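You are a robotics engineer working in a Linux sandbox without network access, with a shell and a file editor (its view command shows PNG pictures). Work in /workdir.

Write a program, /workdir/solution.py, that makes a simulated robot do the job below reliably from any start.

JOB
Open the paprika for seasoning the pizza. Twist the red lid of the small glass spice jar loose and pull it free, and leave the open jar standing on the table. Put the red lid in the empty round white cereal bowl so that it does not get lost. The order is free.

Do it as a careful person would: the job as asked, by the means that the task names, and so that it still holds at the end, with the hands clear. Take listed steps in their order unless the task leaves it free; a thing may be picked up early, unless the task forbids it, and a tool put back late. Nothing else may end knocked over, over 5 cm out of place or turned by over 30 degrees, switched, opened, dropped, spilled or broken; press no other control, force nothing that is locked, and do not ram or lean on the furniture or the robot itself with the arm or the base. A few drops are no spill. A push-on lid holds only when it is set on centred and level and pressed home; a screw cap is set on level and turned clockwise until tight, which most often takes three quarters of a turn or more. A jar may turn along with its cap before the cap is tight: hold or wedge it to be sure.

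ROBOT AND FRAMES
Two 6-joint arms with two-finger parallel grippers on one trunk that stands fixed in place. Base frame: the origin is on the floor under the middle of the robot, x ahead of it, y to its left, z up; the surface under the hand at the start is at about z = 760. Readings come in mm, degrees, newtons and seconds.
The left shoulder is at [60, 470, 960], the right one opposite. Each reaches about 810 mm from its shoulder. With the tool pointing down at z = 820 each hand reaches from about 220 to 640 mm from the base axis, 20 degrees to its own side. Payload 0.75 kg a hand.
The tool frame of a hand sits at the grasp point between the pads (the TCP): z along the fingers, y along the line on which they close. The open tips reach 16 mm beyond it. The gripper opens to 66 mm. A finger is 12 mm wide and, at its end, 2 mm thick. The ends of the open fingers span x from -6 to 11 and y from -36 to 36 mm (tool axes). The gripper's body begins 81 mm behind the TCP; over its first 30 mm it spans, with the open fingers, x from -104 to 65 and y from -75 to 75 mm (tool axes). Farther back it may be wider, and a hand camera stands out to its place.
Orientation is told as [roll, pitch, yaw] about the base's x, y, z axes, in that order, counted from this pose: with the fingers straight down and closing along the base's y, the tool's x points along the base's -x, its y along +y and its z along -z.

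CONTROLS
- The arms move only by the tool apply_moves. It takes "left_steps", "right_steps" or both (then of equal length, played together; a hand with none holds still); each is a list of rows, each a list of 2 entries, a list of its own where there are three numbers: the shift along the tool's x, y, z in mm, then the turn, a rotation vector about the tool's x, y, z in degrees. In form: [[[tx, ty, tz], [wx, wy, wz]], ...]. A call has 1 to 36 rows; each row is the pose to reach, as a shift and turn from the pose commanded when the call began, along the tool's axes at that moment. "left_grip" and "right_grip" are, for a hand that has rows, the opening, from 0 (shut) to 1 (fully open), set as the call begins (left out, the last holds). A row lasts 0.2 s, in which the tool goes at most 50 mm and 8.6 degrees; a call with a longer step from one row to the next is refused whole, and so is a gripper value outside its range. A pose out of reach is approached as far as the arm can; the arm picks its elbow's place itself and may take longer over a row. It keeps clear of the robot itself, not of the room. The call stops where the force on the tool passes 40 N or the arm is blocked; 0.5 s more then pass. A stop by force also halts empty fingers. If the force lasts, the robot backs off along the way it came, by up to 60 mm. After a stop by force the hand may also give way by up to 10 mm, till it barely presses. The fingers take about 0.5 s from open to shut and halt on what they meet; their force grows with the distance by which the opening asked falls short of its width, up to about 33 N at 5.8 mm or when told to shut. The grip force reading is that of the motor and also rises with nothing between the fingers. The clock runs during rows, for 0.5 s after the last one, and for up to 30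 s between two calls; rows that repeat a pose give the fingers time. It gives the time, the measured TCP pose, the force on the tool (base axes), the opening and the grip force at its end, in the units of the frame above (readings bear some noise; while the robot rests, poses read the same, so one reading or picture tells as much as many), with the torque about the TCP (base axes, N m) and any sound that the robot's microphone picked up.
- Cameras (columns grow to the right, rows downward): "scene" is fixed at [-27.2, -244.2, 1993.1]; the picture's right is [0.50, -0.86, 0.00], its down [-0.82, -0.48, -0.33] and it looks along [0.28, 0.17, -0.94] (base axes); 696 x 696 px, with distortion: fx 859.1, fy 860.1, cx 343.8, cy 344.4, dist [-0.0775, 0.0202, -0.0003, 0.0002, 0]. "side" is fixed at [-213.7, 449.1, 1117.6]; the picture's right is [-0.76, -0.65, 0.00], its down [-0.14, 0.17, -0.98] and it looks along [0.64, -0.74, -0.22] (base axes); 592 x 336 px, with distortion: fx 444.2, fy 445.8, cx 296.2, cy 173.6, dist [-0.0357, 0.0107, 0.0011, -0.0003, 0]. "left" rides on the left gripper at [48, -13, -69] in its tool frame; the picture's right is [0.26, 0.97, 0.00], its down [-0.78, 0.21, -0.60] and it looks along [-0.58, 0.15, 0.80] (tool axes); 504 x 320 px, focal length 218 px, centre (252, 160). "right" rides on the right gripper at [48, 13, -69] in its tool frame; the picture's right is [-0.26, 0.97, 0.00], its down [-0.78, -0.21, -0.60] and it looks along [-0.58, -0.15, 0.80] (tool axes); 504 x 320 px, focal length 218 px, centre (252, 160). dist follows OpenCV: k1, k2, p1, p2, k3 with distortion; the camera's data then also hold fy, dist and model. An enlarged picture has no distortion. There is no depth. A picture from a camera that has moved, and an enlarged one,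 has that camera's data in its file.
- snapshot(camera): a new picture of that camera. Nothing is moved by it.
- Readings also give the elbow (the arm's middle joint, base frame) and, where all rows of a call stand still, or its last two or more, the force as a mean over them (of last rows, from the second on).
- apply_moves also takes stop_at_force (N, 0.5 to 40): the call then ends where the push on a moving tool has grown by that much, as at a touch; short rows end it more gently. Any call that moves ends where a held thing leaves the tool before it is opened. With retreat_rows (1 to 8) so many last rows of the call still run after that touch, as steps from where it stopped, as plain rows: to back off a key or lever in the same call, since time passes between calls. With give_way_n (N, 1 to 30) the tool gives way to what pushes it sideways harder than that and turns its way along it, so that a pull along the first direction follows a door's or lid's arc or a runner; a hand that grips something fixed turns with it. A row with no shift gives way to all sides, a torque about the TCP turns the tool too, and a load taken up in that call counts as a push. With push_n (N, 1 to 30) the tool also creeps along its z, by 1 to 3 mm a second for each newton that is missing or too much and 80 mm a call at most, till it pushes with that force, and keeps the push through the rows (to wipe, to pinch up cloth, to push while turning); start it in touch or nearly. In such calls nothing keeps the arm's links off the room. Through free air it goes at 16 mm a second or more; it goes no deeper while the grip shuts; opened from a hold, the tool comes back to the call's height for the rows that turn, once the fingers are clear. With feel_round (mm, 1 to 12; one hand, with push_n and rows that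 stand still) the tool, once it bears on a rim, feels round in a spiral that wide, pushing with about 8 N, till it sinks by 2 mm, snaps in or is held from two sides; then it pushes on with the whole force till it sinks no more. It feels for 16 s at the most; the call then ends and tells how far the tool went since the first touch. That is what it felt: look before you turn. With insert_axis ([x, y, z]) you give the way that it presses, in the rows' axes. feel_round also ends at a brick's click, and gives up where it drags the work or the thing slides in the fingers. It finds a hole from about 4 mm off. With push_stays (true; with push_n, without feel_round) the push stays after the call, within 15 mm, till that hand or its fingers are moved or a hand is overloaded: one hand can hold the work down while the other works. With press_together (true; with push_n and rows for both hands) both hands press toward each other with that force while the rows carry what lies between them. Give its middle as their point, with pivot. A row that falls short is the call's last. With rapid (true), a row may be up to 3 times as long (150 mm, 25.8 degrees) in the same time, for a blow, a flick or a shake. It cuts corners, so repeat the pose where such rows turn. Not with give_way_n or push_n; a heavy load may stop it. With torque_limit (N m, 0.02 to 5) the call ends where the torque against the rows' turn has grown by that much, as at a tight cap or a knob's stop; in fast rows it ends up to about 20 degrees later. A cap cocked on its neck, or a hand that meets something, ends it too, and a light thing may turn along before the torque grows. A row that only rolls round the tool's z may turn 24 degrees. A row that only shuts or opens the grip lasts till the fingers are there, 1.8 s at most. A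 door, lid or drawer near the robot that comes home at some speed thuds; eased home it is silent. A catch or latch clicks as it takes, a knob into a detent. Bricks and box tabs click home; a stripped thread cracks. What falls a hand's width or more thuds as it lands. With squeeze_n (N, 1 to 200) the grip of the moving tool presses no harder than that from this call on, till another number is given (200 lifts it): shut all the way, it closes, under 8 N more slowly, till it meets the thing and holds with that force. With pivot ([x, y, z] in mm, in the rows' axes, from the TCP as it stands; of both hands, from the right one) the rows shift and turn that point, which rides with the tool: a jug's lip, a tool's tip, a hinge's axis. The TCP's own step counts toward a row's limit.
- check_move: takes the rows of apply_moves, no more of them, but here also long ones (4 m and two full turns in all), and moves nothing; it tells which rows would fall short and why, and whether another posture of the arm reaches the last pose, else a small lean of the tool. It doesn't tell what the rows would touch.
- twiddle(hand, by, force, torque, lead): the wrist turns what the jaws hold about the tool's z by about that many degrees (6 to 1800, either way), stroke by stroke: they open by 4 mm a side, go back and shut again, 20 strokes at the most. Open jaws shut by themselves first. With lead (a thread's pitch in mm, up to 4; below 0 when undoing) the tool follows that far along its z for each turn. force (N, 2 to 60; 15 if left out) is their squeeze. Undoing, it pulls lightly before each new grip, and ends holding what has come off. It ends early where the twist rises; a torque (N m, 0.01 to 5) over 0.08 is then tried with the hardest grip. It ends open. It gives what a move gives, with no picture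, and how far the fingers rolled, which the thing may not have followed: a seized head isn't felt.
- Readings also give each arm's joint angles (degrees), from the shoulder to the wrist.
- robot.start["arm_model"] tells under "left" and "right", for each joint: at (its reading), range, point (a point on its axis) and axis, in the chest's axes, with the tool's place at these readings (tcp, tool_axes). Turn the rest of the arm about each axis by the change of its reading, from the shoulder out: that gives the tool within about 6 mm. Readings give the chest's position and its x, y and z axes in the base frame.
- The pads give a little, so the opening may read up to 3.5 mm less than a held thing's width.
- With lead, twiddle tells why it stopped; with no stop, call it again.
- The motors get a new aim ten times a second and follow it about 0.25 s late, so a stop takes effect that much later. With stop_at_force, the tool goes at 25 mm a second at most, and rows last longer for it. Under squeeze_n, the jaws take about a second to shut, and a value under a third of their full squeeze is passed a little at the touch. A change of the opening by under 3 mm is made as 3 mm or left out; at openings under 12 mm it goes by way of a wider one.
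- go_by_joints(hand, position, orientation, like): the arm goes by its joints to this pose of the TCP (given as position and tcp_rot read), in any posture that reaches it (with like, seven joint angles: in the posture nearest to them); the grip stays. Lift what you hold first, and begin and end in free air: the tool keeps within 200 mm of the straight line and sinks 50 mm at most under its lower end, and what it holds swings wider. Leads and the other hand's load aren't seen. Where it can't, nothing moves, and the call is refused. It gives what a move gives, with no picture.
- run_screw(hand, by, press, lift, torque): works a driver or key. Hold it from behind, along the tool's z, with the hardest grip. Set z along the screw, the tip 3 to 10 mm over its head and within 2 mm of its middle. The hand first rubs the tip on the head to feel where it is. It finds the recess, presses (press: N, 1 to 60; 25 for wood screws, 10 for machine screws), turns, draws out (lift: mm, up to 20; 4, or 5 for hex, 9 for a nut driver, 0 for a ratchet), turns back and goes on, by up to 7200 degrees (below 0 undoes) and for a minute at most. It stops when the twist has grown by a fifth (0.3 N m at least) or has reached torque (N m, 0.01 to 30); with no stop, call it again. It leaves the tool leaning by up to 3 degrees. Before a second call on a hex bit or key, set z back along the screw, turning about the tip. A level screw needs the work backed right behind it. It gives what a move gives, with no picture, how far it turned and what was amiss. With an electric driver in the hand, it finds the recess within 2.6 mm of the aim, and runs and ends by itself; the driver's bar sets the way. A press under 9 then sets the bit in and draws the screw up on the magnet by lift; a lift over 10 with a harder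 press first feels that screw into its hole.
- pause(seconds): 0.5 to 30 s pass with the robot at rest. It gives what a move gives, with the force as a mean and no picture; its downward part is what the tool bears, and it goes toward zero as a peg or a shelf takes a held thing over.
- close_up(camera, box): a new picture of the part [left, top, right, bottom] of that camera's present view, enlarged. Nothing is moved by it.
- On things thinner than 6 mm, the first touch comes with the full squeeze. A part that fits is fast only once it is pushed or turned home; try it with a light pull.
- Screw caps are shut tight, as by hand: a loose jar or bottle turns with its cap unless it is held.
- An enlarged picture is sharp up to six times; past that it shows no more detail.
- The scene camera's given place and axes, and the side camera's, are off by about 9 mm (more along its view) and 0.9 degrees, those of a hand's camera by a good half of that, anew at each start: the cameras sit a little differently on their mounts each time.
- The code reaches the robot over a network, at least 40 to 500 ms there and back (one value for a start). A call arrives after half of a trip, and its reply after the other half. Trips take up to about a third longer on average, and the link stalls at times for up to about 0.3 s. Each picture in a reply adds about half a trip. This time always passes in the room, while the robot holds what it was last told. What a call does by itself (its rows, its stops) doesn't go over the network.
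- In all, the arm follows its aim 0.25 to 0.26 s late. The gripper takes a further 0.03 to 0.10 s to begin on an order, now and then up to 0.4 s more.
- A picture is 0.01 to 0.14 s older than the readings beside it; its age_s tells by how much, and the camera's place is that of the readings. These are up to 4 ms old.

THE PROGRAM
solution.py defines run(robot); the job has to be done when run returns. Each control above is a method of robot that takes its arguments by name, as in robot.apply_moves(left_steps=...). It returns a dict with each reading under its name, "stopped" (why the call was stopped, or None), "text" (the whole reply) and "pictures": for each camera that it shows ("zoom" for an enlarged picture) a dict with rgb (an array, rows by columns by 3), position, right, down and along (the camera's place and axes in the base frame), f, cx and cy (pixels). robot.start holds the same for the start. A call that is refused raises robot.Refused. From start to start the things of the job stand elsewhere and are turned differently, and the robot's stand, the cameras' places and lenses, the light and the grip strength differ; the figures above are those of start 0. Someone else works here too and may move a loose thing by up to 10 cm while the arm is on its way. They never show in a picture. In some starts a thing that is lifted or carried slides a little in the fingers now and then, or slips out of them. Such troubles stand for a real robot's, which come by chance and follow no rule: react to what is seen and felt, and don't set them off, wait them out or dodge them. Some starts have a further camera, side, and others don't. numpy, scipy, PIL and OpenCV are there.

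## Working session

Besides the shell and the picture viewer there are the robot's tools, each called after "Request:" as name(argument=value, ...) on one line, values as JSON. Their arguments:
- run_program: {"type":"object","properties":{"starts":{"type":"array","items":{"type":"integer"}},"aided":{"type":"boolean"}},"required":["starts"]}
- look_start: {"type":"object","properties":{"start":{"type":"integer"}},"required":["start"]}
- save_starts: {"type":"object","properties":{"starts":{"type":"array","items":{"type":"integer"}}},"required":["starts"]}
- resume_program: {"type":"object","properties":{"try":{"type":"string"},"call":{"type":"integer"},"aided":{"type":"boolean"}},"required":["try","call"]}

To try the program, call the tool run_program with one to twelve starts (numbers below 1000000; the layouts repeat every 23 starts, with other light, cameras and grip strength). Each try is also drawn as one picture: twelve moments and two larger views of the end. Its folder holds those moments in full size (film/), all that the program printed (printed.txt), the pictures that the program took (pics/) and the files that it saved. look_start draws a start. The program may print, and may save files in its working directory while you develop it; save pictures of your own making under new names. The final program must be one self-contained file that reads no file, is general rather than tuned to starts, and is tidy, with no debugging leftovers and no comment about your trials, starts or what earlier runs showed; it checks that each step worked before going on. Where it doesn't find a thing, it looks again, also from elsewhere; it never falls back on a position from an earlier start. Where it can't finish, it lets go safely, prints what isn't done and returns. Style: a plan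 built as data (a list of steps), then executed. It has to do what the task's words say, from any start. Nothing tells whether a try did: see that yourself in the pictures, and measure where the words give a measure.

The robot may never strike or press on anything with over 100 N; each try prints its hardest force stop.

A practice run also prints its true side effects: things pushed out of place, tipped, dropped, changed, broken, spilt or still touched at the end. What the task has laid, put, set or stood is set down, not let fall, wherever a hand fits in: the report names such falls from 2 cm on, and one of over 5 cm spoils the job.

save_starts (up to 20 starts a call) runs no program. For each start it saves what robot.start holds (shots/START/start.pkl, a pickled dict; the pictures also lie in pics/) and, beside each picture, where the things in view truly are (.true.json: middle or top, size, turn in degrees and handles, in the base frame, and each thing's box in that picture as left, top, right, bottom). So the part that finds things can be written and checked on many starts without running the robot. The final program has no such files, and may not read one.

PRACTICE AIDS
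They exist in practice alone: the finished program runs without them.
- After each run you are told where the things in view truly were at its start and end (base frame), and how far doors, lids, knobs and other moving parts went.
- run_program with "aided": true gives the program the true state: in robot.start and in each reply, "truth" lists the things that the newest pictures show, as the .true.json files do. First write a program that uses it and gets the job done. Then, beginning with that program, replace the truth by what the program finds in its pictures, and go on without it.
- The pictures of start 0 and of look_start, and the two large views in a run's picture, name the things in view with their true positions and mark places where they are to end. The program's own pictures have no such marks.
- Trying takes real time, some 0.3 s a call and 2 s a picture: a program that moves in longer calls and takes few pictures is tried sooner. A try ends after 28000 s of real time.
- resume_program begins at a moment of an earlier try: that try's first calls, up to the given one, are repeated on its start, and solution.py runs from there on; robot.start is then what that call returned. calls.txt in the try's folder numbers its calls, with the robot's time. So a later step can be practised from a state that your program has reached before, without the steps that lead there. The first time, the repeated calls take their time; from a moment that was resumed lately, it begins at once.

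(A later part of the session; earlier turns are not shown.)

View /workdir/runs/036_start490/film.png

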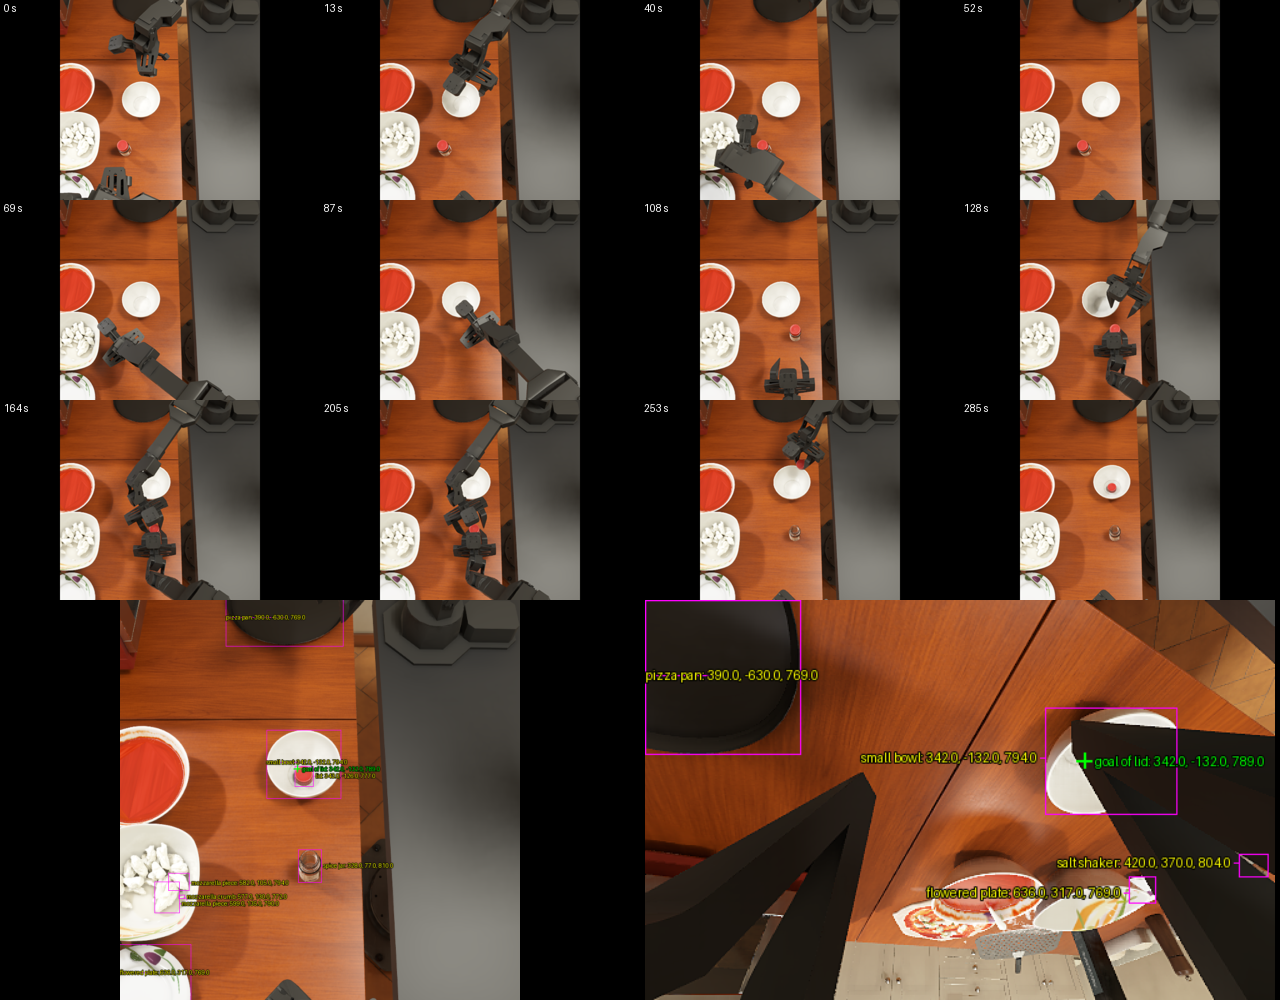

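View /workdir/runs/036_start491/film.png

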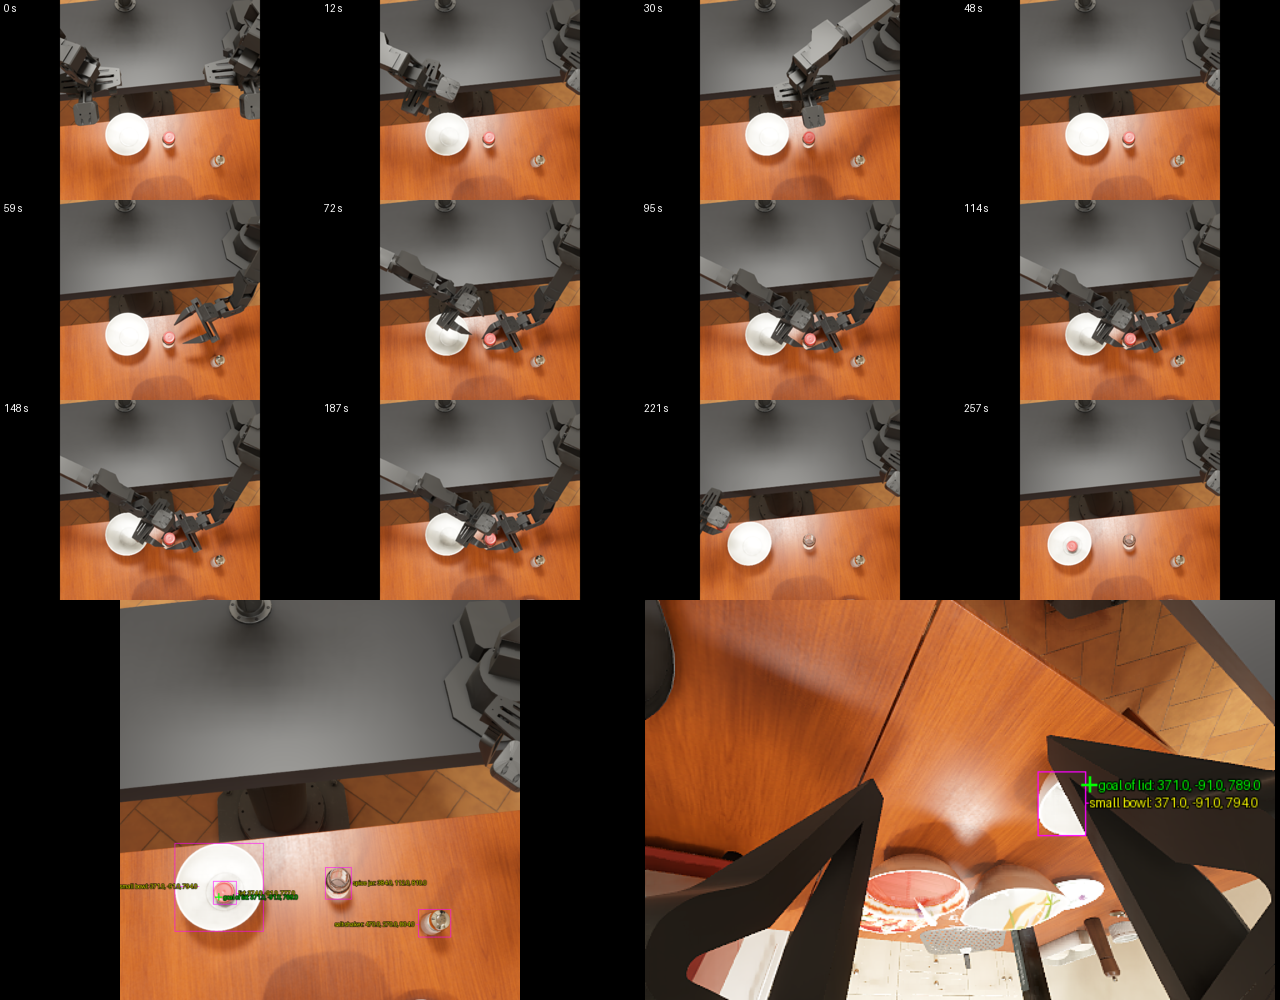

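```bash
cd /workdir && md5sum solution.py final_candidate.py runs/036_start512/solution.py runs/035_start483/solution.py; cat runs/03[56]_*/printed.txt | sort | uniq -c
```

```text
ef528a6889343ab6956ec03d306f37a1  solution.py
ef528a6889343ab6956ec03d306f37a1  final_candidate.py
ef528a6889343ab6956ec03d306f37a1  runs/036_start512/solution.py
ef528a6889343ab6956ec03d306f37a1  runs/035_start483/solution.py
     24 Done: the open jar stands on the table and its lid lies in the bowl.
```

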